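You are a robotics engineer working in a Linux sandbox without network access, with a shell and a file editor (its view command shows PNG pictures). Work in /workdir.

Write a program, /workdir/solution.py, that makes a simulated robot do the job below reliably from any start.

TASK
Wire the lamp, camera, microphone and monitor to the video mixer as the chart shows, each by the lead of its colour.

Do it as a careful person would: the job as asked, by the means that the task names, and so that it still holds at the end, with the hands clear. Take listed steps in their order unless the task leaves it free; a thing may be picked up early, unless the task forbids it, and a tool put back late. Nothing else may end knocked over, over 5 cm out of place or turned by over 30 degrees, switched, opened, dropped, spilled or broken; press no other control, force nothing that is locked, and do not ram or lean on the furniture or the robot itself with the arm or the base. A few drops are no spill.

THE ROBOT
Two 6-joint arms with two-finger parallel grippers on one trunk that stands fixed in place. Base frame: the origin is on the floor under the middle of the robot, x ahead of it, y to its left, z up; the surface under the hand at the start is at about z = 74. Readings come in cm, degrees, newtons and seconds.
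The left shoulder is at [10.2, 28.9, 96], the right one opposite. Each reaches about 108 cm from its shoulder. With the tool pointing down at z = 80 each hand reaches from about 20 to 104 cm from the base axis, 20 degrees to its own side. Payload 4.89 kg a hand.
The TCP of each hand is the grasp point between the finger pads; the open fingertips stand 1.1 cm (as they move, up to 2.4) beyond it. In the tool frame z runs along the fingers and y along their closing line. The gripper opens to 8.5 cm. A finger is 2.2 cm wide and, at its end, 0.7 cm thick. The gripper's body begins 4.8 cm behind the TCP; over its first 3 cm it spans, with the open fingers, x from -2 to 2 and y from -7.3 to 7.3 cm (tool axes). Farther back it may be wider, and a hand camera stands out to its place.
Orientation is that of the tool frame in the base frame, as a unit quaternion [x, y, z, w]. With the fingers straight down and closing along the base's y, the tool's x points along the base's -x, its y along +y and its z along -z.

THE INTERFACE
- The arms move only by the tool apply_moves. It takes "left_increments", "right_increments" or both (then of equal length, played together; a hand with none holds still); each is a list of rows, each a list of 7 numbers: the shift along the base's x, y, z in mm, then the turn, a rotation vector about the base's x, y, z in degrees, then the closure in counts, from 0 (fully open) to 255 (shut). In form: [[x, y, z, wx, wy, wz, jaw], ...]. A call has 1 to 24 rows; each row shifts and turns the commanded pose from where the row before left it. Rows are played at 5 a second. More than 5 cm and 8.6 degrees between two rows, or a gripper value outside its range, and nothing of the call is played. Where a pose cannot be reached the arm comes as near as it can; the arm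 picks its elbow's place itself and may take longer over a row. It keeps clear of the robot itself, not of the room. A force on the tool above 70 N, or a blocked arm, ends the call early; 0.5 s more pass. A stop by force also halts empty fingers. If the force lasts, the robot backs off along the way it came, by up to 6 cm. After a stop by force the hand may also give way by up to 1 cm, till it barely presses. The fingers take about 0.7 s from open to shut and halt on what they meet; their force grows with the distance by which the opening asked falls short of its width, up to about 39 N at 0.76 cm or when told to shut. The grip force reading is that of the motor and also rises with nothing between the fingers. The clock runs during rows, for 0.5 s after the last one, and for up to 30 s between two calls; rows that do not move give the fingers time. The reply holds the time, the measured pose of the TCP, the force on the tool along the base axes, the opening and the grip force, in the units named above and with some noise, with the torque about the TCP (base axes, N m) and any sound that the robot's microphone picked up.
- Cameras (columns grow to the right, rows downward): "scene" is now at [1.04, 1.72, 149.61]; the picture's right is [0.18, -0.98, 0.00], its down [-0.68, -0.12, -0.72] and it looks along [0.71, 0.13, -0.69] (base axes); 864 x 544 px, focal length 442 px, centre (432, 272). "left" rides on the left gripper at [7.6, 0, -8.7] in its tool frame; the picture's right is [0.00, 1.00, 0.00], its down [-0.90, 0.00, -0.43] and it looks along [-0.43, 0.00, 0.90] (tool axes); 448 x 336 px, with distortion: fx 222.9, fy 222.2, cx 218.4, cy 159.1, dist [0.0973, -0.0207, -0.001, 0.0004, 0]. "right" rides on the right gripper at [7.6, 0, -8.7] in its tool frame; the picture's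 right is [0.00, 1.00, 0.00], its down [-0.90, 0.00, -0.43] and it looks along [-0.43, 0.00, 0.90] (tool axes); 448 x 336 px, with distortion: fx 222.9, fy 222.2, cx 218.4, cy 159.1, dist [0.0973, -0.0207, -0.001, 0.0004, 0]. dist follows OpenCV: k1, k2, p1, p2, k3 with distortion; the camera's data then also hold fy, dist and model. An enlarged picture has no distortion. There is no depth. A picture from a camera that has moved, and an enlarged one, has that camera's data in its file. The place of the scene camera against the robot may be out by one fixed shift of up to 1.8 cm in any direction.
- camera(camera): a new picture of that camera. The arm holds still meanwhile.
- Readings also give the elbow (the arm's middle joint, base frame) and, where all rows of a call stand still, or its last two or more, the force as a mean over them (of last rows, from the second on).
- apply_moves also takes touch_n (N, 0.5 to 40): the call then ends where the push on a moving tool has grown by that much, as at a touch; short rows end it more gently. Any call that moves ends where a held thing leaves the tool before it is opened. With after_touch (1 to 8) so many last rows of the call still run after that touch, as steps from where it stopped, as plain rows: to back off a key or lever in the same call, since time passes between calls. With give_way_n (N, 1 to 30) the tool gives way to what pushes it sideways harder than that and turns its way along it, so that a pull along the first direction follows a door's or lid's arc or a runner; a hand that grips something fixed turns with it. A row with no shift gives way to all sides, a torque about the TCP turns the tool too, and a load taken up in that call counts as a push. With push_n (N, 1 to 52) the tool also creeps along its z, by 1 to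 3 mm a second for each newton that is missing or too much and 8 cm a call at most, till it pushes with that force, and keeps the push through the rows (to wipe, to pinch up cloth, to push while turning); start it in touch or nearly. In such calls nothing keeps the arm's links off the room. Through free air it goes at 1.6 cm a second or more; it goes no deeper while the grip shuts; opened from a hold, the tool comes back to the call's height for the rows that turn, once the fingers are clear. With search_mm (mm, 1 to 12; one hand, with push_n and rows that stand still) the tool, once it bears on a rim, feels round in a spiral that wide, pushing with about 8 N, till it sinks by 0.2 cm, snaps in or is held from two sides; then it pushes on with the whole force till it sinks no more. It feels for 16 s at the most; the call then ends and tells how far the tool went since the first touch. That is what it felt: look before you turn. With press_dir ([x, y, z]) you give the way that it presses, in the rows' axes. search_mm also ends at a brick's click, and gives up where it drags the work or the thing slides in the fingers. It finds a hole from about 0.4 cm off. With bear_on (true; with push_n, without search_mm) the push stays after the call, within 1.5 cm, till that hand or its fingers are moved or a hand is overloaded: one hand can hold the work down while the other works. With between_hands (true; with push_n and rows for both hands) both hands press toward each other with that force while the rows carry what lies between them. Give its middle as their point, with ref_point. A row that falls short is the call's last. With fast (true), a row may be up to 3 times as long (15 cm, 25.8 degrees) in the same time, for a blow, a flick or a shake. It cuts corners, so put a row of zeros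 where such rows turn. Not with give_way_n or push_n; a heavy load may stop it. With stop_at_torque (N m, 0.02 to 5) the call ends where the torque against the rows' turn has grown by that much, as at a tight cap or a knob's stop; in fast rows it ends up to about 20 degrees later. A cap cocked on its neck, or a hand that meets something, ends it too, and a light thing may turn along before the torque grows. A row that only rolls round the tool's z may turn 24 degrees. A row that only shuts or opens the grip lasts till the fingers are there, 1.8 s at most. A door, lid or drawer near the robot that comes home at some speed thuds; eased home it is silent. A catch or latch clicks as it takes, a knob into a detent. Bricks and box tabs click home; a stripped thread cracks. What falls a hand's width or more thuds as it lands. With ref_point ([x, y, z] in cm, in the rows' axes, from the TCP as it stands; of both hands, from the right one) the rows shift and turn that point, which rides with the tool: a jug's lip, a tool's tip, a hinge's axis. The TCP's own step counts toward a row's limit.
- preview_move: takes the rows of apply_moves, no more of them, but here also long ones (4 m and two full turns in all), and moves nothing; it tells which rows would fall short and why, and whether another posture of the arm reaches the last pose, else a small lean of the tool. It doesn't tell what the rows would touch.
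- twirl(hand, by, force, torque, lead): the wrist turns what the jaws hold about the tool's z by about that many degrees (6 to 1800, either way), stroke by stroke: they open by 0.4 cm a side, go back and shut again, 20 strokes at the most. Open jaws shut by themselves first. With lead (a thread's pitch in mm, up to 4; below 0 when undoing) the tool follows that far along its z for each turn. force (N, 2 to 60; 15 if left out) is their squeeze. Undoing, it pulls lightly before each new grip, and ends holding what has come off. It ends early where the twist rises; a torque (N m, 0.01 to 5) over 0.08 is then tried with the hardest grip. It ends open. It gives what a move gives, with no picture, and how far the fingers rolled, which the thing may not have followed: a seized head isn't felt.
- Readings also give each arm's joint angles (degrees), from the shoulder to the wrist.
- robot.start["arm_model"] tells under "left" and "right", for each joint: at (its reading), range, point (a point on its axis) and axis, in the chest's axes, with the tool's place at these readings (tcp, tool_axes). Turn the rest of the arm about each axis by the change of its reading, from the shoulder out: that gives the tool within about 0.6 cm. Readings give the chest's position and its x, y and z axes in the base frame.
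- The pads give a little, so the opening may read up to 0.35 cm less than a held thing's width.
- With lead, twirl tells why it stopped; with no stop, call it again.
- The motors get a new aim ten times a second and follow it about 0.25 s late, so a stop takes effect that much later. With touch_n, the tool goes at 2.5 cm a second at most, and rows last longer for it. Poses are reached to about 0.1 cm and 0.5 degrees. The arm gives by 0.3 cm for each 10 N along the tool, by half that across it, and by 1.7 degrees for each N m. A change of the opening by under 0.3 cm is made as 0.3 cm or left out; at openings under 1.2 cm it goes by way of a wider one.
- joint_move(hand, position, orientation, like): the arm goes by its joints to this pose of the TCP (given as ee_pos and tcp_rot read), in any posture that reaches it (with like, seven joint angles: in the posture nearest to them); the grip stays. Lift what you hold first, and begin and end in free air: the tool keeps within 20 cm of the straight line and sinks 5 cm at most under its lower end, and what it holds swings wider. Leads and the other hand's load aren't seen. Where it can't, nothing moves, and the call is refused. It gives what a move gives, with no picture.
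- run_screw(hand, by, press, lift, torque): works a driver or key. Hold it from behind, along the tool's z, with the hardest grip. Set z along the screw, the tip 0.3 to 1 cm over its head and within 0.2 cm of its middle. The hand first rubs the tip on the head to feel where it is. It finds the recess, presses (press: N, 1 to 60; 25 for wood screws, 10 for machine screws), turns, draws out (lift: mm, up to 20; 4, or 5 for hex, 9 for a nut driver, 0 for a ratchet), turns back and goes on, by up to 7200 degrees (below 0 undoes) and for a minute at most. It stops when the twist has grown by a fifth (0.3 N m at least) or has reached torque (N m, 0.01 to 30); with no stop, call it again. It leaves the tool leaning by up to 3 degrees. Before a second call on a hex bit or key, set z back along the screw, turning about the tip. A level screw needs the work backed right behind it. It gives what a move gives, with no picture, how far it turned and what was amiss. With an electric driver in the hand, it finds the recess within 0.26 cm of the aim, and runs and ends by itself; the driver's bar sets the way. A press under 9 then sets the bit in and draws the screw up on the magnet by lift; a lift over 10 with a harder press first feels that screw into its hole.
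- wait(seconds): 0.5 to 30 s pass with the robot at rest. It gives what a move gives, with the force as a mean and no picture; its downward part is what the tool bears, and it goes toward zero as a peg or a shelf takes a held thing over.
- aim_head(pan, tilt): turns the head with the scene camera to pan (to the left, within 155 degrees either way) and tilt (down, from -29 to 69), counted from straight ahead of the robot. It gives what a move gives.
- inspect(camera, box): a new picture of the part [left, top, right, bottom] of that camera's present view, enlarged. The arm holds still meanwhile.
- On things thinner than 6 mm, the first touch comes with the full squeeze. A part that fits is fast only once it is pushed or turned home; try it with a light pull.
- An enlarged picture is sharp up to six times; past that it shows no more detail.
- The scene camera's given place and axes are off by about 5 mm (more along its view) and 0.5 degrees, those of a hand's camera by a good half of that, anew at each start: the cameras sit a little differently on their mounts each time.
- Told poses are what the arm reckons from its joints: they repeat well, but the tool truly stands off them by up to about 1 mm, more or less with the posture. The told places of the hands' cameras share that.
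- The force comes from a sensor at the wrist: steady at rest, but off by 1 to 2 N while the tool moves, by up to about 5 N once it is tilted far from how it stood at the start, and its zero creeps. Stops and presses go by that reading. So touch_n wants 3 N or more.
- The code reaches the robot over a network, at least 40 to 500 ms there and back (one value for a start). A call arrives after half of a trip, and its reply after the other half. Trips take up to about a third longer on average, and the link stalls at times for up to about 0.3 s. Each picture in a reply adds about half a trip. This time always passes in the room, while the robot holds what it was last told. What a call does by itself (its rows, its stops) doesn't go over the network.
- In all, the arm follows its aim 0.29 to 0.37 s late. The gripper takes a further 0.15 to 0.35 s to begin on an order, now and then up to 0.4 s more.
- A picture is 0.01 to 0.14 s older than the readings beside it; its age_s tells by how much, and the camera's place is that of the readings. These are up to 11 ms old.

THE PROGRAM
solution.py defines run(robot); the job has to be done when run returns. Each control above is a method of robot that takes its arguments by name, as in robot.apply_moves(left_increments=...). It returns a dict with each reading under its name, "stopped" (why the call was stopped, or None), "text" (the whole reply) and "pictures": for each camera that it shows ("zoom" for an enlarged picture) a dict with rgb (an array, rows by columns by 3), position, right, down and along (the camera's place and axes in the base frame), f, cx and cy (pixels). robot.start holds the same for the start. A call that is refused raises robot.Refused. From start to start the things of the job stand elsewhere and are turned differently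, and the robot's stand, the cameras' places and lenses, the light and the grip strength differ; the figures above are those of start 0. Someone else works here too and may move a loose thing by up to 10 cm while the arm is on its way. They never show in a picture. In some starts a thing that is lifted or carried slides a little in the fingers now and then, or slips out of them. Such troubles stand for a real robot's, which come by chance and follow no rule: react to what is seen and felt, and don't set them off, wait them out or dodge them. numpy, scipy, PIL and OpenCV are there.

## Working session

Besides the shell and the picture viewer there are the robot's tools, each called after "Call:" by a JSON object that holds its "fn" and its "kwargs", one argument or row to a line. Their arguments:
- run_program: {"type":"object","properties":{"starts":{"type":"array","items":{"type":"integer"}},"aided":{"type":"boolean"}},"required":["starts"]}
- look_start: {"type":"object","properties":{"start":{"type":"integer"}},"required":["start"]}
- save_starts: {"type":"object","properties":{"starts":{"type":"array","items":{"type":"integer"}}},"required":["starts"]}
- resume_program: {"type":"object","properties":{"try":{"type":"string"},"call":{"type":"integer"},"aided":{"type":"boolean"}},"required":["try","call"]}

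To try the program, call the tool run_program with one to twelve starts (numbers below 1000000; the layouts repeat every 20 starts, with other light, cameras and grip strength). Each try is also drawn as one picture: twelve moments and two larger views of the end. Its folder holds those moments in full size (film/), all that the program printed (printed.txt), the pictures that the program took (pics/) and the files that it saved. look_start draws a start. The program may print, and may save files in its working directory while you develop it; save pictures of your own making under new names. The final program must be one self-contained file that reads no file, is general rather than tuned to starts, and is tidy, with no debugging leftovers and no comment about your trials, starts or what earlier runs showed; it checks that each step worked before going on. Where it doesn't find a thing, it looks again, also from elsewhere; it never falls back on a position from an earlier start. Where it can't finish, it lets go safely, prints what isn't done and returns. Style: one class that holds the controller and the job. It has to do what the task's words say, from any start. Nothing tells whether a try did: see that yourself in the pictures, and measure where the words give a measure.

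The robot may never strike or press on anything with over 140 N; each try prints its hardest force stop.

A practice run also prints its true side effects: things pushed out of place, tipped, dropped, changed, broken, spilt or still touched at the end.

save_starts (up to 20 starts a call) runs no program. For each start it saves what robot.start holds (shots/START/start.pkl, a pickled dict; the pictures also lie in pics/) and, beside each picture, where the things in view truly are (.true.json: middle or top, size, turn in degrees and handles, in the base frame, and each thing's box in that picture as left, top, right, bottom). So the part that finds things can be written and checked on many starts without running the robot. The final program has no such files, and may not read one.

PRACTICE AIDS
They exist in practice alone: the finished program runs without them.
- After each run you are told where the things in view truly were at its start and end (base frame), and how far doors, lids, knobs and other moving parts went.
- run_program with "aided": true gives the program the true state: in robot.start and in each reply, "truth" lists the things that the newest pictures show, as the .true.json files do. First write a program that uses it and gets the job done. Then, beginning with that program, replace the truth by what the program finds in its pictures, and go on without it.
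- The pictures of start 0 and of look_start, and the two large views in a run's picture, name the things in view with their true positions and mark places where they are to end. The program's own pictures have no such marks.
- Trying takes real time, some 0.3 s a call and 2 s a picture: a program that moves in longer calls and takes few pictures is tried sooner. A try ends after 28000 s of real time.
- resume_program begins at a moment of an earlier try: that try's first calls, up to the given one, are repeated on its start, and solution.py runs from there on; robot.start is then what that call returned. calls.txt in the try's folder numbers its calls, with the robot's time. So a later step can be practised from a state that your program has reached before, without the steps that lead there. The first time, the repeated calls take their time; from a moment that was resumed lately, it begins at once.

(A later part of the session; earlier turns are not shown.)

Call:
{"fn": "run_program", "kwargs": {
  "starts": [542,544,545,548,551,554,555,556,600,706,812,947]
}}

```text
start 542: the program ran to its end; ended at 833 s after 464 calls; force stops 0; side effects: none; picture: runs/086_start542/film.png
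truly, at the start (base frame, cm): red lead middle [75.5, 28.0, 74.4]; red plug middle [70.3, 34.2, 74.6], turned -119.0 degrees; red plug middle [63.5, 21.9, 74.6], turned -119.0 degrees; blue lead middle [71.7, 21.1, 74.3]; blue plug middle [62.3, 29.1, 74.6], turned -96.0 degrees; blue plug middle [60.9, 15.2, 74.6], turned -96.0 degrees; yellow lead middle [78.8, 1.6, 74.3]; yellow plug middle [70.5, -3.2, 74.6], turned -89.0 degrees; yellow plug middle [70.2, 10.8, 74.6], turned -89.0 degrees; green lead middle [82.6, -19.3, 74.3]; green plug middle [74.8, -28.9, 74.6], turned -74.0 degrees; green plug middle [70.8, -15.5, 74.6], turned -74.0 degrees; video camera middle [87.0, 29.0, 82.0], turned -90.0 degrees; video lamp middle [89.7, 42.1, 84.2], turned -81.0 degrees; field monitor middle [86.4, -19.0, 83.1], turned -90.0 degrees; video mixer middle [88.8, 10.3, 76.4], turned -83.0 degrees
truly, at the end (base frame, cm): red lead middle [81.8, 28.2, 79.5]; red plug middle [82.7, 40.9, 77.0], turned 100.0 degrees; red plug middle [85.0, 17.9, 80.3], turned -84.0 degrees; blue lead middle [81.9, 19.2, 81.5]; blue plug middle [79.3, 29.0, 76.9], turned 91.0 degrees; blue plug middle [85.5, 13.9, 80.3], turned -83.0 degrees; yellow lead middle [83.5, 0.0, 82.2]; yellow plug middle [79.7, -7.0, 77.0], turned 90.0 degrees; yellow plug middle [86.5, 5.9, 80.1], turned -83.0 degrees; green lead middle [78.3, -8.2, 78.9]; green plug middle [87.0, 2.0, 80.4], turned -85.0 degrees; green plug middle [79.5, -19.0, 77.0], turned 89.0 degrees
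All four leads are plugged in.

start 544: the program ran to its end; ended at 832 s after 433 calls; force stops 0; side effects: none; picture: runs/086_start544/film.png
truly, at the start (base frame, cm): red lead middle [72.8, 41.9, 74.3]; red plug middle [61.9, 47.8, 74.6], turned -84.0 degrees; red plug middle [63.4, 33.9, 74.6], turned -84.0 degrees; blue lead middle [76.8, 14.9, 74.3]; blue plug middle [66.7, 22.1, 74.6], turned -91.0 degrees; blue plug middle [66.5, 8.1, 74.6], turned -91.0 degrees; yellow lead middle [73.3, 2.9, 74.4]; yellow plug middle [66.6, 0.7, 74.6], turned -89.0 degrees; yellow plug middle [66.2, 14.7, 74.6], turned -89.0 degrees; green lead middle [75.5, -23.2, 74.5]; green plug middle [71.3, -28.4, 74.6], turned -88.0 degrees; green plug middle [70.8, -14.4, 74.6], turned -88.0 degrees; video camera middle [82.1, 23.5, 82.1], turned -87.0 degrees; desk microphone middle [81.7, -11.5, 84.0], turned -94.0 degrees; field monitor middle [81.5, -24.0, 83.0], turned -90.0 degrees; video lamp middle [85.4, 36.7, 84.2], turned -90.0 degrees
truly, at the end (base frame, cm): red lead middle [77.3, 25.1, 79.8]; red plug middle [78.4, 36.7, 77.0], turned 90.0 degrees; red plug middle [79.7, 13.5, 80.3], turned -90.0 degrees; blue lead middle [76.0, 13.8, 79.1]; blue plug middle [74.6, 23.0, 77.0], turned 93.0 degrees; blue plug middle [79.7, 9.5, 80.3], turned -92.0 degrees; yellow lead middle [77.2, -3.4, 79.9]; yellow plug middle [74.9, -11.1, 77.0], turned 87.0 degrees; yellow plug middle [79.7, 1.5, 80.1], turned -90.0 degrees; green lead middle [75.7, -11.0, 80.7]; green plug middle [74.4, -24.0, 77.0], turned 89.0 degrees; green plug middle [79.7, -2.5, 80.4], turned -89.0 degrees; brown carton right bottom flap middle [61.5, 81.5, 74.6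], turned to -0.0 degrees (shut 90.0, open 0.0)
truly, parts that move: brown carton right bottom flap turns from 90 (shut) to 0 (open) degrees: -0 at the start, -0 to -0 on the way, -0 at the end; brown carton back bottom flap turns from 90 (shut) to 0 (open) degrees: 0 at the start, 0 to 0 on the way, 0 at the end
All four leads are plugged in.

start 545: the program ran to its end; ended at 1219 s after 659 calls; force stops 0; side effects: none; picture: runs/086_start545/film.png
truly, at the start (base frame, cm): red lead middle [75.5, 36.8, 74.3]; red plug middle [64.6, 42.6, 74.6], turned -84.0 degrees; red plug middle [66.1, 28.7, 74.6], turned -84.0 degrees; blue lead middle [72.7, 4.5, 75.1]; blue plug middle [72.8, 10.5, 74.6], turned -111.0 degrees; blue plug middle [67.7, -2.6, 74.6], turned -111.0 degrees; yellow lead middle [70.6, -0.2, 74.3]; yellow plug middle [58.1, -0.8, 74.6], turned -121.0 degrees; yellow plug middle [65.3, 11.2, 74.6], turned -121.0 degrees; green lead middle [71.4, -24.4, 74.3]; green plug middle [61.6, -31.0, 74.6], turned -93.0 degrees; green plug middle [62.3, -17.0, 74.6], turned -93.0 degrees; video lamp middle [83.6, 36.9, 84.3], turned -88.0 degrees; video camera middle [87.9, 23.9, 82.0], turned -92.0 degrees; desk microphone middle [81.5, -12.0, 84.0], turned -90.0 degrees; field monitor middle [80.9, -24.7, 83.0], turned -89.0 degrees
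truly, at the end (base frame, cm): red lead middle [79.0, 23.3, 79.8]; red plug middle [76.5, 36.7, 77.0], turned 93.0 degrees; red plug middle [81.6, 12.9, 80.3], turned -88.0 degrees; blue lead middle [80.8, 13.6, 81.3]; blue plug middle [81.6, 8.9, 80.4], turned -88.0 degrees; blue plug middle [80.6, 24.2, 77.0], turned 88.0 degrees; yellow lead middle [72.8, -4.4, 77.8]; yellow plug middle [81.6, 0.9, 80.1], turned -91.0 degrees; yellow plug middle [74.7, -12.0, 77.0], turned 90.0 degrees; green lead middle [74.9, -15.5, 80.1]; green plug middle [73.8, -24.8, 77.0], turned 90.0 degrees; green plug middle [81.6, -3.1, 80.4], turned -91.0 degrees
truly, parts that move: brown carton back bottom flap turns from 90 (shut) to 0 (open) degrees: 0 at the start, 0 to 0 on the way, 0 at the end
Setback with the CAMERA lead: the plug did not go in
Setback with the CAMERA lead: a cable lies against the blue plug
Setback with the CAMERA lead: the fingers missed the blue plug
Setback with the CAMERA lead: something is under the fingers at the blue plug
Setback with the CAMERA lead: the fingers ride up on the blue plug
All four leads are plugged in.

start 548: the program ran to its end; ended at 796 s after 427 calls; force stops 0; side effects: none; picture: runs/086_start548/film.png
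truly, at the start (base frame, cm): red lead middle [71.4, 40.7, 74.3]; red plug middle [64.4, 50.9, 74.6], turned -111.0 degrees; red plug middle [59.4, 37.8, 74.6], turned -111.0 degrees; blue lead middle [71.6, 5.5, 74.3]; blue plug middle [62.8, 14.1, 74.6], turned -100.0 degrees; blue plug middle [60.3, 0.3, 74.6], turned -100.0 degrees; yellow lead middle [75.9, 1.9, 74.4]; yellow plug middle [68.1, -8.0, 74.6], turned -72.0 degrees; yellow plug middle [63.7, 5.2, 74.6], turned -73.0 degrees; green lead middle [71.4, -16.2, 74.3]; green plug middle [64.1, -26.2, 74.6], turned -70.0 degrees; green plug middle [59.4, -13.0, 74.6], turned -70.0 degrees; desk microphone middle [81.5, -7.0, 84.0], turned -90.0 degrees; field monitor middle [85.3, -19.9, 83.0], turned -88.0 degrees; video camera middle [82.0, 28.5, 82.0], turned -87.0 degrees; video mixer middle [84.6, 10.1, 76.4], turned -89.0 degrees
truly, at the end (base frame, cm): red lead middle [78.0, 28.5, 81.5]; red plug middle [79.0, 41.6, 77.0], turned 92.0 degrees; red plug middle [81.6, 18.0, 80.3], turned -88.0 degrees; blue lead middle [78.6, 21.2, 83.1]; blue plug middle [74.4, 28.1, 77.0], turned 93.0 degrees; blue plug middle [81.8, 14.0, 80.4], turned -89.0 degrees; yellow lead middle [78.7, 1.1, 80.2]; yellow plug middle [74.7, -7.0, 77.0], turned 90.0 degrees; yellow plug middle [81.9, 6.0, 80.1], turned -89.0 degrees; green lead middle [78.5, -8.6, 80.0]; green plug middle [78.2, -20.1, 76.9], turned 93.0 degrees; green plug middle [82.0, 2.0, 80.4], turned -90.0 degrees
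truly, parts that move: brown carton right top flap turns from 90 (shut) to 0 (open) degrees: -0 at the start, -0 to -0 on the way, -0 at the end; brown carton back bottom flap turns from 90 (shut) to 0 (open) degrees: 0 at the start, 0 to 0 on the way, 0 at the end
All four leads are plugged in.

start 551: the program ran to its end; ended at 1161 s after 751 calls; force stops 0; side effects: none; picture: runs/086_start551/film.png
truly, at the start (base frame, cm): red lead middle [75.7, 36.3, 74.3]; red plug middle [71.9, 45.9, 74.6], turned -117.0 degrees; red plug middle [65.5, 33.4, 74.6], turned -117.0 degrees; blue lead middle [68.6, 23.7, 74.3]; blue plug middle [58.7, 32.7, 74.6], turned -91.0 degrees; blue plug middle [58.5, 18.7, 74.6], turned -91.0 degrees; yellow lead middle [75.1, -15.3, 75.0]; yellow plug middle [65.3, -23.6, 74.6], turned -120.0 degrees; yellow plug middle [72.3, -11.5, 74.6], turned -120.0 degrees; green lead middle [73.0, -24.1, 74.3]; green plug middle [68.0, -30.7, 74.6], turned -70.0 degrees; green plug middle [63.1, -17.6, 74.6], turned -70.0 degrees; video camera middle [83.2, 23.8, 82.0], turned -89.0 degrees; video lamp middle [83.3, 36.6, 84.2], turned -94.0 degrees; field monitor middle [80.7, -24.5, 83.0], turned -86.0 degrees; desk microphone middle [83.3, -11.7, 84.0], turned -91.0 degrees
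truly, at the end (base frame, cm): red lead middle [76.3, 24.7, 82.3]; red plug middle [76.2, 37.1, 77.0], turned 86.0 degrees; red plug middle [79.6, 13.5, 80.3], turned -90.0 degrees; blue lead middle [74.9, 19.5, 79.8]; blue plug middle [75.5, 23.5, 77.0], turned 94.0 degrees; blue plug middle [79.6, 9.5, 80.4], turned -89.0 degrees; yellow lead middle [77.5, -3.4, 83.4]; yellow plug middle [76.5, -11.6, 77.0], turned 88.0 degrees; yellow plug middle [79.6, 1.5, 80.1], turned -179.0 degrees; green lead middle [76.0, -13.4, 81.8]; green plug middle [73.7, -24.9, 77.0], turned 94.0 degrees; green plug middle [79.6, -2.5, 80.4], turned -92.0 degrees
truly, parts that move: brown carton right bottom flap turns from 90 (shut) to 0 (open) degrees: -0 at the start, -0 to -0 on the way, -0 at the end; brown carton back bottom flap turns from 90 (shut) to 0 (open) degrees: 0 at the start, 0 to 0 on the way, 0 at the end; brown carton right top flap turns from 90 (shut) to 0 (open) degrees: -0 at the start, -0 to -0 on the way, -0 at the end
Setback with the MIC lead: the plug did not go in
Setback with the MIC lead: the plug did not go in
All four leads are plugged in.

start 554: the program ran to its end; ended at 762 s after 458 calls; force stops 0; side effects: none; picture: runs/086_start554/film.png
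truly, at the start (base frame, cm): red lead middle [72.0, 41.3, 74.3]; red plug middle [59.8, 43.8, 74.6], turned -67.0 degrees; red plug middle [65.3, 30.9, 74.6], turned -67.0 degrees; blue lead middle [73.7, 15.3, 74.4]; blue plug middle [68.3, 21.4, 74.6], turned -88.0 degrees; blue plug middle [68.9, 7.4, 74.6], turned -88.0 degrees; yellow lead middle [74.2, -5.7, 74.4]; yellow plug middle [65.5, -14.3, 74.6], turned -102.0 degrees; yellow plug middle [68.3, -0.6, 74.6], turned -102.0 degrees; green lead middle [76.7, -27.0, 74.3]; green plug middle [65.8, -32.8, 74.6], turned -96.0 degrees; green plug middle [67.3, -18.9, 74.6], turned -96.0 degrees; field monitor middle [82.0, -24.7, 83.1], turned -92.0 degrees; video camera middle [79.6, 23.6, 82.0], turned -86.0 degrees; video lamp middle [83.2, 37.2, 84.3], turned -85.0 degrees; desk microphone middle [85.7, -11.3, 84.0], turned -91.0 degrees
truly, at the end (base frame, cm): red lead middle [76.4, 27.5, 81.0]; red plug middle [79.6, 13.5, 80.3], turned -89.0 degrees; red plug middle [76.1, 36.4, 77.0], turned 96.0 degrees; blue lead middle [74.5, 15.1, 81.5]; blue plug middle [72.1, 23.1, 77.0], turned 94.0 degrees; blue plug middle [79.7, 9.5, 80.4], turned -90.0 degrees; yellow lead middle [75.6, -8.8, 80.7]; yellow plug middle [79.6, 1.5, 80.1], turned -91.0 degrees; yellow plug middle [78.9, -11.2, 77.0], turned 90.0 degrees; green lead middle [74.6, -14.0, 79.8]; green plug middle [79.6, -2.5, 80.4], turned -92.0 degrees; green plug middle [74.9, -24.3, 77.0], turned 84.0 degrees; brown carton right bottom flap middle [61.5, 81.5, 74.6], turned to -0.0 degrees (shut 90.0, open 0.0)
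truly, parts that move: brown carton right bottom flap turns from 90 (shut) to 0 (open) degrees: -0 at the start, -0 to -0 on the way, -0 at the end
All four leads are plugged in.

start 555: the program ran to its end; ended at 1430 s after 711 calls; force stops 0; side effects: none; picture: runs/086_start555/film.png
truly, at the start (base frame, cm): red lead middle [79.8, 37.7, 74.3]; red plug middle [73.1, 48.2, 74.6], turned -113.0 degrees; red plug middle [67.6, 35.3, 74.6], turned -113.0 degrees; blue lead middle [78.4, 5.6, 74.3]; blue plug middle [72.5, 16.5, 74.6], turned -117.0 degrees; blue plug middle [66.2, 4.0, 74.6], turned -117.0 degrees; yellow lead middle [85.0, -0.4, 74.3]; yellow plug middle [75.7, -8.8, 74.7], turned -81.0 degrees; yellow plug middle [73.7, 5.0, 74.6], turned -82.0 degrees; green lead middle [77.9, -10.9, 74.3]; green plug middle [73.2, -22.3, 74.6], turned -57.0 degrees; green plug middle [65.5, -10.6, 74.6], turned -57.0 degrees; field monitor middle [89.2, -21.0, 83.0], turned -98.0 degrees; video lamp middle [88.8, 41.9, 84.3], turned -89.0 degrees; video camera middle [89.1, 28.6, 82.1], turned -90.0 degrees; desk microphone middle [92.2, -6.2, 84.0], turned -92.0 degrees
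truly, at the end (base frame, cm): red lead middle [83.5, 29.2, 81.1]; red plug middle [81.8, 41.8, 77.0], turned 91.0 degrees; red plug middle [86.0, 18.1, 80.3], turned -88.0 degrees; blue lead middle [83.7, 19.0, 82.6]; blue plug middle [81.5, 28.5, 77.0], turned 92.0 degrees; blue plug middle [86.2, 14.1, 80.4], turned -89.0 degrees; yellow lead middle [83.3, 4.9, 78.9]; yellow plug middle [85.4, -6.0, 77.0], turned 88.0 degrees; yellow plug middle [86.4, 6.1, 80.1], turned -88.0 degrees; green lead middle [84.7, -8.4, 82.7]; green plug middle [82.2, -19.9, 77.0], turned 80.0 degrees; green plug middle [86.5, 2.1, 80.4], turned -88.0 degrees
truly, parts that move: brown carton right wall turns from 90 (shut) to 0 (open) degrees: 2 at the start, 2 to 2 on the way, 2 at the end
Setback with the MIC lead: the right hand fell short
Setback: the right hand fell short
Setback with the LAMP lead: stopped in row 2 (right hand): the held thing left the tool; the commanded pose is now the measured one
Setback with the LAMP lead: stopped in row 2 (right hand): the held thing left the tool; the commanded pose is now the measured one
Setback with the LAMP lead: stopped in row 2 (right hand): the held thing left the tool; the commanded pose is now the measured one
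Setback with the CAMERA lead: the plug did not go in
All four leads are plugged in.

start 556: the program ran to its end; ended at 729 s after 376 calls; force stops 0; side effects: none; picture: runs/086_start556/film.png
truly, at the start (base frame, cm): red lead middle [73.2, 37.7, 74.3]; red plug middle [61.2, 40.6, 74.6], turned -69.0 degrees; red plug middle [66.2, 27.5, 74.6], turned -69.0 degrees; blue lead middle [70.8, 14.7, 74.3]; blue plug middle [59.9, 20.5, 74.6], turned -84.0 degrees; blue plug middle [61.4, 6.6, 74.6], turned -84.0 degrees; yellow lead middle [79.8, 12.3, 74.4]; yellow plug middle [74.3, 1.1, 74.6], turned -60.0 degrees; yellow plug middle [67.3, 13.2, 74.6], turned -61.0 degrees; green lead middle [77.7, -18.6, 74.3]; green plug middle [72.1, -21.6, 74.6], turned -81.0 degrees; green plug middle [70.0, -7.7, 74.6], turned -81.0 degrees; video camera middle [87.0, 24.0, 82.0], turned -90.0 degrees; video lamp middle [92.3, 38.4, 84.2], turned -67.0 degrees; field monitor middle [85.4, -24.5, 83.0], turned -92.0 degrees; desk microphone middle [86.5, -12.0, 84.0], turned -90.0 degrees
truly, at the end (base frame, cm): red lead middle [81.7, 24.3, 80.3]; red plug middle [85.9, 35.6, 77.0], turned 114.0 degrees; red plug middle [85.5, 13.6, 80.3], turned -92.0 degrees; blue lead middle [80.3, 19.6, 79.5]; blue plug middle [79.4, 23.9, 77.0], turned 91.0 degrees; blue plug middle [85.4, 9.6, 80.4], turned -92.0 degrees; yellow lead middle [81.4, -7.5, 79.9]; yellow plug middle [85.1, 1.6, 80.1], turned 88.0 degrees; yellow plug middle [79.7, -12.0, 77.0], turned 90.0 degrees; green lead middle [79.8, -13.2, 78.4]; green plug middle [78.2, -24.1, 76.9], turned 85.0 degrees; green plug middle [84.9, -2.4, 80.4], turned -93.0 degrees
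truly, parts that move: brown carton right bottom flap turns from 90 (shut) to 0 (open) degrees: -0 at the start, -0 to -0 on the way, -0 at the end
All four leads are plugged in.

start 600: the program ran to its end; ended at 1442 s after 879 calls; force stops 0; side effects: none; picture: runs/086_start600/film.png
truly, at the start (base frame, cm): red lead middle [85.6, 35.9, 74.4]; red plug middle [79.4, 46.6, 74.6], turned -107.0 degrees; red plug middle [72.9, 31.3, 74.6], turned -104.0 degrees; blue lead middle [85.8, 35.5, 74.3]; blue plug middle [73.9, 39.4, 74.6], turned -77.0 degrees; blue plug middle [78.1, 25.4, 74.6], turned -69.0 degrees; yellow lead middle [82.7, 13.1, 74.3]; yellow plug middle [72.9, 5.3, 74.6], turned -85.0 degrees; yellow plug middle [71.7, 19.2, 74.6], turned -85.0 degrees; green lead middle [78.7, -7.6, 74.3]; green plug middle [68.1, -13.9, 74.6], turned -94.0 degrees; green plug middle [69.0, 0.1, 74.6], turned -94.0 degrees; video camera middle [91.0, 29.1, 82.1], turned -87.0 degrees; field monitor middle [91.5, -19.0, 83.0], turned -90.0 degrees; desk microphone middle [91.5, -7.0, 84.0], turned -90.0 degrees
truly, at the end (base frame, cm): red lead middle [86.4, 29.6, 79.7]; red plug middle [92.3, 18.0, 80.3], turned -97.0 degrees; red plug middle [92.1, 41.7, 77.0], turned 109.0 degrees; blue lead middle [85.5, 19.8, 84.5]; blue plug middle [82.9, 28.8, 77.0], turned 93.0 degrees; blue plug middle [91.9, 14.0, 80.4], turned -96.0 degrees; yellow lead middle [87.0, 1.8, 79.7]; yellow plug middle [91.0, 6.0, 80.1], turned -97.0 degrees; yellow plug middle [84.7, -7.0, 77.0], turned 90.0 degrees; green lead middle [84.7, -10.7, 80.0]; green plug middle [84.4, -18.9, 77.0], turned 87.0 degrees; green plug middle [90.5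, 2.1, 80.4], turned -97.0 degrees
truly, parts that move: brown carton right bottom flap turns from 90 (shut) to 0 (open) degrees: -0 at the start, -0 to -0 on the way, -0 at the end
Setback with the LAMP lead: the cable has caught on something
Setback with the LAMP lead: the cable has caught on something
Setback with the CAMERA lead: the plug did not go in
Setback with the CAMERA lead: the fingers missed the blue cable
Setback with the CAMERA lead: something is under the fingers at the blue plug
Setback with the CAMERA lead: something is under the fingers at the blue plug
Setback with the CAMERA lead: stopped in row 8 (right hand): the held thing left the tool; the commanded pose is now the measured one
Setback with the CAMERA lead: no room for the fingers at the blue plug
All four leads are plugged in.

start 706: the program ran to its end; ended at 907 s after 522 calls; force stops 0; side effects: none; picture: runs/086_start706/film.png
truly, at the start (base frame, cm): red lead middle [72.4, 28.3, 74.5]; red plug middle [67.3, 30.0, 74.6], turned -93.0 degrees; red plug middle [66.6, 16.0, 74.6], turned -93.0 degrees; blue lead middle [70.1, 11.9, 74.5]; blue plug middle [66.0, 24.5, 74.6], turned -123.0 degrees; blue plug middle [58.4, 12.8, 74.6], turned -123.0 degrees; yellow lead middle [75.3, 4.6, 74.3]; yellow plug middle [64.6, -1.9, 74.6], turned -93.0 degrees; yellow plug middle [65.2, 12.1, 74.6], turned -93.0 degrees; green lead middle [70.6, -23.7, 74.3]; green plug middle [63.0, -31.2, 74.6], turned -73.0 degrees; green plug middle [59.0, -17.8, 74.6], turned -73.0 degrees; video lamp middle [80.1, 36.9, 84.2], turned -87.0 degrees; video camera middle [79.6, 23.6, 82.0], turned -87.0 degrees; field monitor middle [81.1, -24.6, 83.0], turned -89.0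 degrees; desk microphone middle [79.3, -11.6, 84.0], turned -91.0 degrees
truly, at the end (base frame, cm): red lead middle [73.5, 23.5, 80.7]; red plug middle [78.9, 13.2, 80.3], turned -89.0 degrees; red plug middle [73.1, 36.6, 77.0], turned 94.0 degrees; blue lead middle [72.8, 17.5, 81.7]; blue plug middle [72.1, 23.2, 77.0], turned 92.0 degrees; blue plug middle [78.9, 9.2, 80.4], turned -88.0 degrees; yellow lead middle [75.7, -3.3, 82.5]; yellow plug middle [72.5, -11.5, 77.0], turned 89.0 degrees; yellow plug middle [79.1, 1.2, 80.1], turned -89.0 degrees; green lead middle [75.5, -14.4, 81.4]; green plug middle [74.0, -24.8, 77.0], turned 92.0 degrees; green plug middle [79.2, -2.8, 80.4], turned -89.0 degrees; brown carton right bottom flap middle [61.5, 81.5, 74.6], turned to -0.0 degrees (shut 90.0, open 0.0); brown carton back bottom flap middle [61.1, 85.0, 75.3], turned to 0.0 degrees (shut 90.0, open 0.0)
truly, parts that move: brown carton right bottom flap turns from 90 (shut) to 0 (open) degrees: -0 at the start, -0 to -0 on the way, -0 at the end; brown carton back bottom flap turns from 90 (shut) to 0 (open) degrees: 0 at the start, 0 to 0 on the way, 0 at the end
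All four leads are plugged in.

start 812: the program ran to its end; ended at 1008 s after 613 calls; force stops 0; side effects: none; picture: runs/086_start812/film.png
truly, at the start (base frame, cm): red lead middle [72.3, 39.6, 74.3]; red plug middle [65.4, 49.9, 74.6], turned -112.0 degrees; red plug middle [60.2, 36.9, 74.6], turned -112.0 degrees; blue lead middle [74.1, 19.6, 74.6]; blue plug middle [71.1, 26.0, 74.6], turned -110.0 degrees; blue plug middle [66.4, 12.8, 74.6], turned -110.0 degrees; yellow lead middle [73.2, -3.3, 74.3]; yellow plug middle [61.2, -6.8, 74.6], turned -107.0 degrees; yellow plug middle [65.4, 6.5, 74.6], turned -107.0 degrees; green lead middle [67.6, -18.7, 74.3]; green plug middle [60.3, -28.6, 74.6], turned -71.0 degrees; green plug middle [55.7, -15.4, 74.6], turned -71.0 degrees; field monitor middle [81.8, -20.7, 83.0], turned -97.0 degrees; desk microphone middle [84.2, -6.9, 84.0], turned -89.0 degrees; video lamp middle [79.4, 41.6, 84.3], turned -86.0 degrees; video camera middle [81.8, 28.4, 82.0], turned -92.0 degrees
truly, at the end (base frame, cm): red lead middle [75.8, 28.5, 81.0]; red plug middle [72.2, 41.0, 77.0], turned 97.0 degrees; red plug middle [76.3, 17.5, 80.3], turned -82.0 degrees; blue lead middle [69.2, 20.5, 78.3]; blue plug middle [76.7, 13.5, 80.4], turned -82.0 degrees; blue plug middle [74.0, 28.7, 76.9], turned 85.0 degrees; yellow lead middle [73.7, -5.2, 79.4]; yellow plug middle [77.8, 5.6, 80.1], turned -83.0 degrees; yellow plug middle [77.4, -7.0, 77.0], turned 91.0 degrees; green lead middle [75.3, -8.9, 79.1]; green plug middle [74.7, -19.7, 77.0], turned 80.0 degrees; green plug middle [78.3, 1.6, 80.4], turned -84.0 degrees
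truly, parts that move: brown carton right bottom flap turns from 90 (shut) to 0 (open) degrees: -0 at the start, -0 to -0 on the way, -0 at the end; brown carton right wall turns from 90 (shut) to 0 (open) degrees: 2 at the start, 2 to 2 on the way, 2 at the end; brown carton back bottom flap turns from 90 (shut) to 0 (open) degrees: 0 at the start, 0 to 0 on the way, 0 at the end
All four leads are plugged in.

start 947: the program ran to its end; ended at 920 s after 537 calls; force stops 0; side effects: none; picture: runs/086_start947/film.png
truly, at the start (base frame, cm): red lead middle [72.8, 25.1, 74.4]; red plug middle [67.6, 36.2, 74.6], turned -119.0 degrees; red plug middle [60.3, 24.3, 74.6], turned -120.0 degrees; blue lead middle [74.4, 22.5, 74.3]; blue plug middle [64.6, 30.3, 74.6], turned -96.0 degrees; blue plug middle [63.8, 16.3, 74.6], turned -95.0 degrees; yellow lead middle [78.5, -7.9, 74.3]; yellow plug middle [68.3, -15.1, 74.6], turned -88.0 degrees; yellow plug middle [67.9, -1.1, 74.6], turned -89.0 degrees; green lead middle [64.9, -31.4, 74.3]; green plug middle [55.0, -38.7, 74.6], turned -88.0 degrees; green plug middle [54.5, -24.7, 74.6], turned -88.0 degrees; field monitor middle [81.5, -29.0, 83.0], turned -90.0 degrees; video lamp middle [83.3, 32.7, 84.2], turned -75.0 degrees; desk microphone middle [81.5, -17.0, 84.0], turned -90.0 degrees; video camera middle [86.0, 18.5, 82.0], turned -93.0 degrees
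truly, at the end (base frame, cm): red lead middle [74.8, 20.5, 80.1]; red plug middle [79.7, 8.6, 80.3], turned -89.0 degrees; red plug middle [76.6, 30.8, 77.0], turned 106.0 degrees; blue lead middle [77.0, 15.8, 79.2]; blue plug middle [79.7, 4.6, 80.4], turned -89.0 degrees; blue plug middle [78.5, 18.9, 77.0], turned 87.0 degrees; yellow lead middle [77.3, -8.5, 79.6]; yellow plug middle [74.7, -17.0, 77.0], turned 90.0 degrees; yellow plug middle [79.7, -3.5, 80.1], turned -91.0 degrees; green lead middle [74.3, -16.2, 78.0]; green plug middle [74.4, -28.9, 77.0], turned 88.0 degrees; green plug middle [79.7, -7.4, 80.4], turned -89.0 degrees; brown carton right bottom flap middle [61.5, 76.5, 74.6], turned to -0.0 degrees (shut 90.0, open 0.0); brown carton back bottom flap middle [61.1, 80.0, 75.3], turned to 0.0 degrees (shut 90.0, open 0.0)
truly, parts that move: brown carton right bottom flap turns from 90 (shut) to 0 (open) degrees: -0 at the start, -0 to -0 on the way, -0 at the end; brown carton back bottom flap turns from 90 (shut) to 0 (open) degrees: 0 at the start, 0 to 0 on the way, 0 at the end; brown carton right wall turns from 90 (shut) to 0 (open) degrees: 2 at the start, 2 to 2 on the way, 2 at the end
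Setback with the MONITOR lead: the plug did not go in
All four leads are plugged in.
```

```bash
cd /workdir && md5sum solution.py && wc -l solution.py && python -m py_compile solution.py && ls runs | tail -14 && ls runs/086_start555 && grep -nE "open\(|truth|imwrite|pickle|np\.save|np\.load" solution.py | head
```

```text
28c557da0e01f284b5492c5cecf945cb  solution.py
1873 solution.py
085_start538
085_start539
086_start542
086_start544
086_start545
086_start548
086_start551
086_start554
086_start555
086_start556
086_start600
086_start706
086_start812
086_start947
calls.txt
film
film.png
pics
printed.txt
solution.py
```

```bash
cd /workdir && for d in runs/086_start*; do echo "== $d"; cat $d/printed.txt | head -30; done
```

```text
== runs/086_start542
All four leads are plugged in.
== runs/086_start544
All four leads are plugged in.
== runs/086_start545
Setback with the CAMERA lead: the plug did not go in
Setback with the CAMERA lead: a cable lies against the blue plug
Setback with the CAMERA lead: the fingers missed the blue plug
Setback with the CAMERA lead: something is under the fingers at the blue plug
Setback with the CAMERA lead: the fingers ride up on the blue plug
All four leads are plugged in.
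== runs/086_start548
All four leads are plugged in.
== runs/086_start551
Setback with the MIC lead: the plug did not go in
Setback with the MIC lead: the plug did not go in
All four leads are plugged in.
== runs/086_start554
All four leads are plugged in.
== runs/086_start555
Setback with the MIC lead: the right hand fell short
Setback: the right hand fell short
Setback with the LAMP lead: stopped in row 2 (right hand): the held thing left the tool; the commanded pose is now the measured one
Setback with the LAMP lead: stopped in row 2 (right hand): the held thing left the tool; the commanded pose is now the measured one
Setback with the LAMP lead: stopped in row 2 (right hand): the held thing left the tool; the commanded pose is now the measured one
Setback with the CAMERA lead: the plug did not go in
All four leads are plugged in.
== runs/086_start556
All four leads are plugged in.
== runs/086_start600
Setback with the LAMP lead: the cable has caught on something
Setback with the LAMP lead: the cable has caught on something
Setback with the CAMERA lead: the plug did not go in
Setback with the CAMERA lead: the fingers missed the blue cable
Setback with the CAMERA lead: something is under the fingers at the blue plug
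Setback with the CAMERA lead: something is under the fingers at the blue plug
Setback with the CAMERA lead: stopped in row 8 (right hand): the held thing left the tool; the commanded pose is now the measured one
Setback with the CAMERA lead: no room for the fingers at the blue plug
All four leads are plugged in.
== runs/086_start706
All four leads are plugged in.
== runs/086_start812
All four leads are plugged in.
== runs/086_start947
Setback with the MONITOR lead: the plug did not go in
All four leads are plugged in.
```

View /workdir/runs/086_start555/film.png

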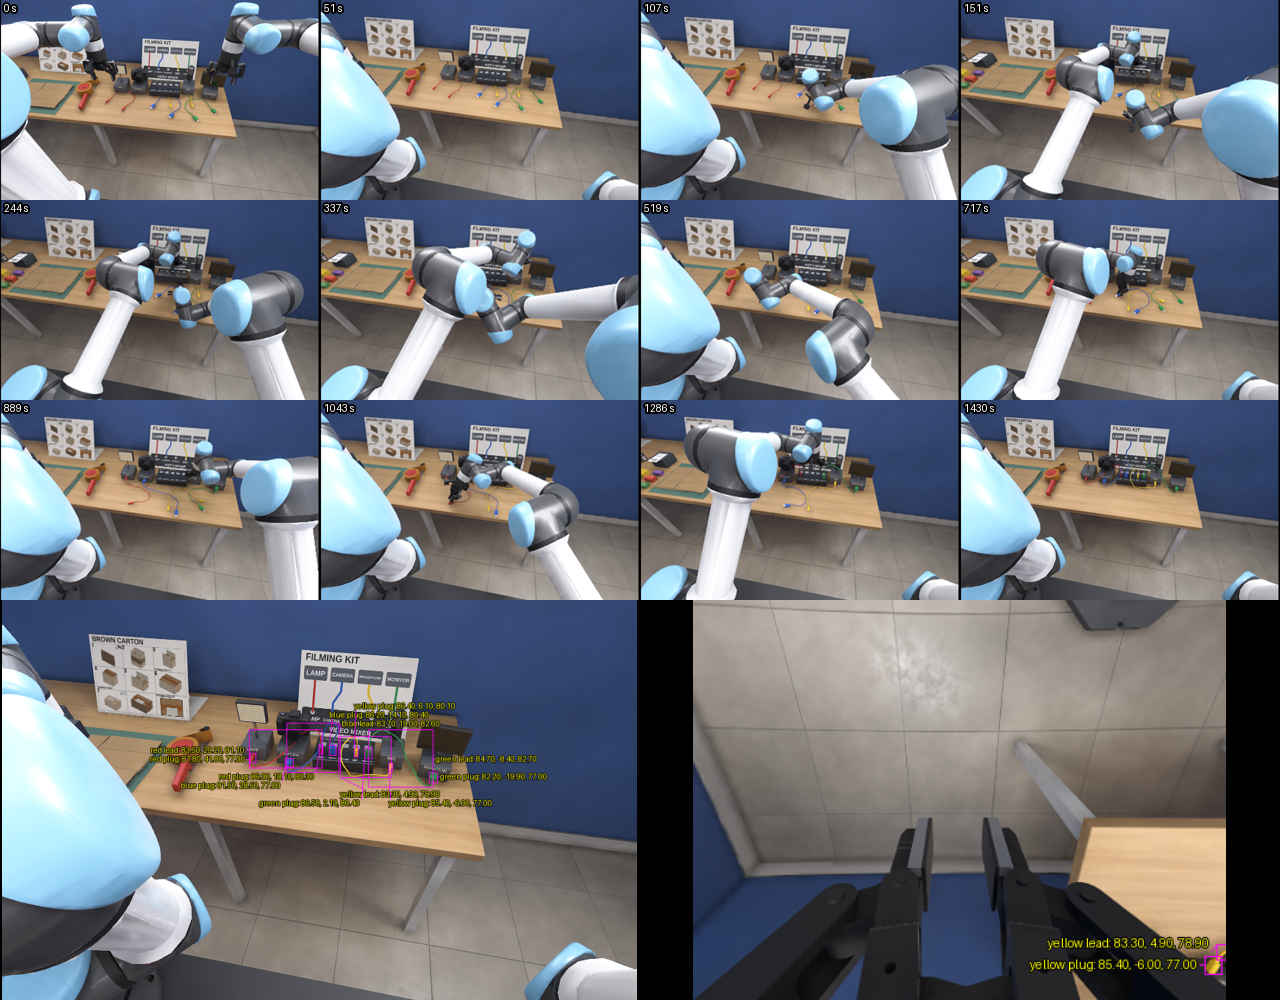

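View /workdir/runs/086_start600/film.png

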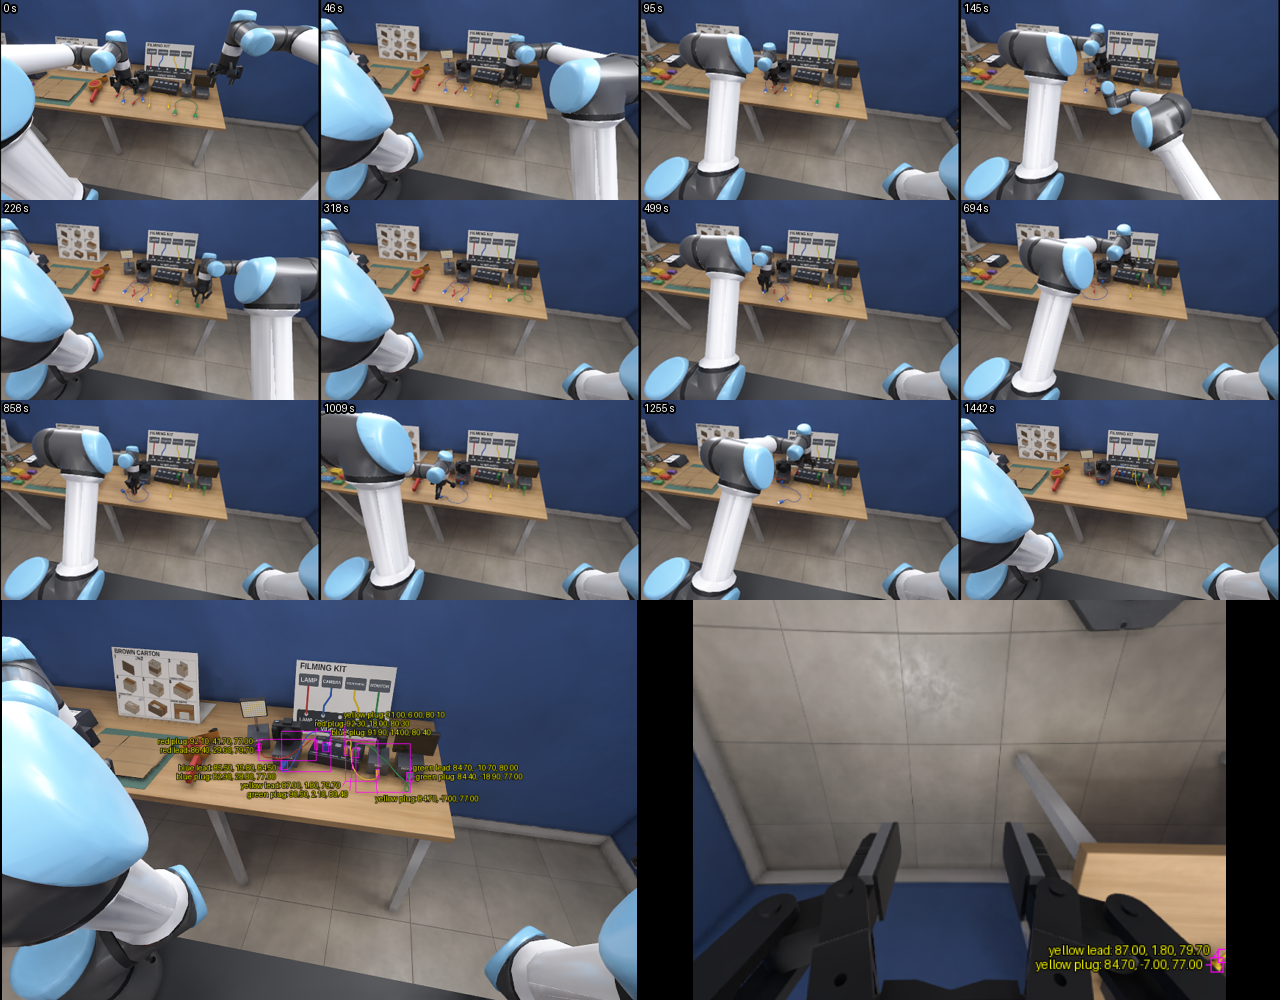

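```bash
cd /workdir && md5sum solution.py runs/086_start*/solution.py | awk '{print $1}' | sort | uniq -c
```

```text
     13 28c557da0e01f284b5492c5cecf945cb
```

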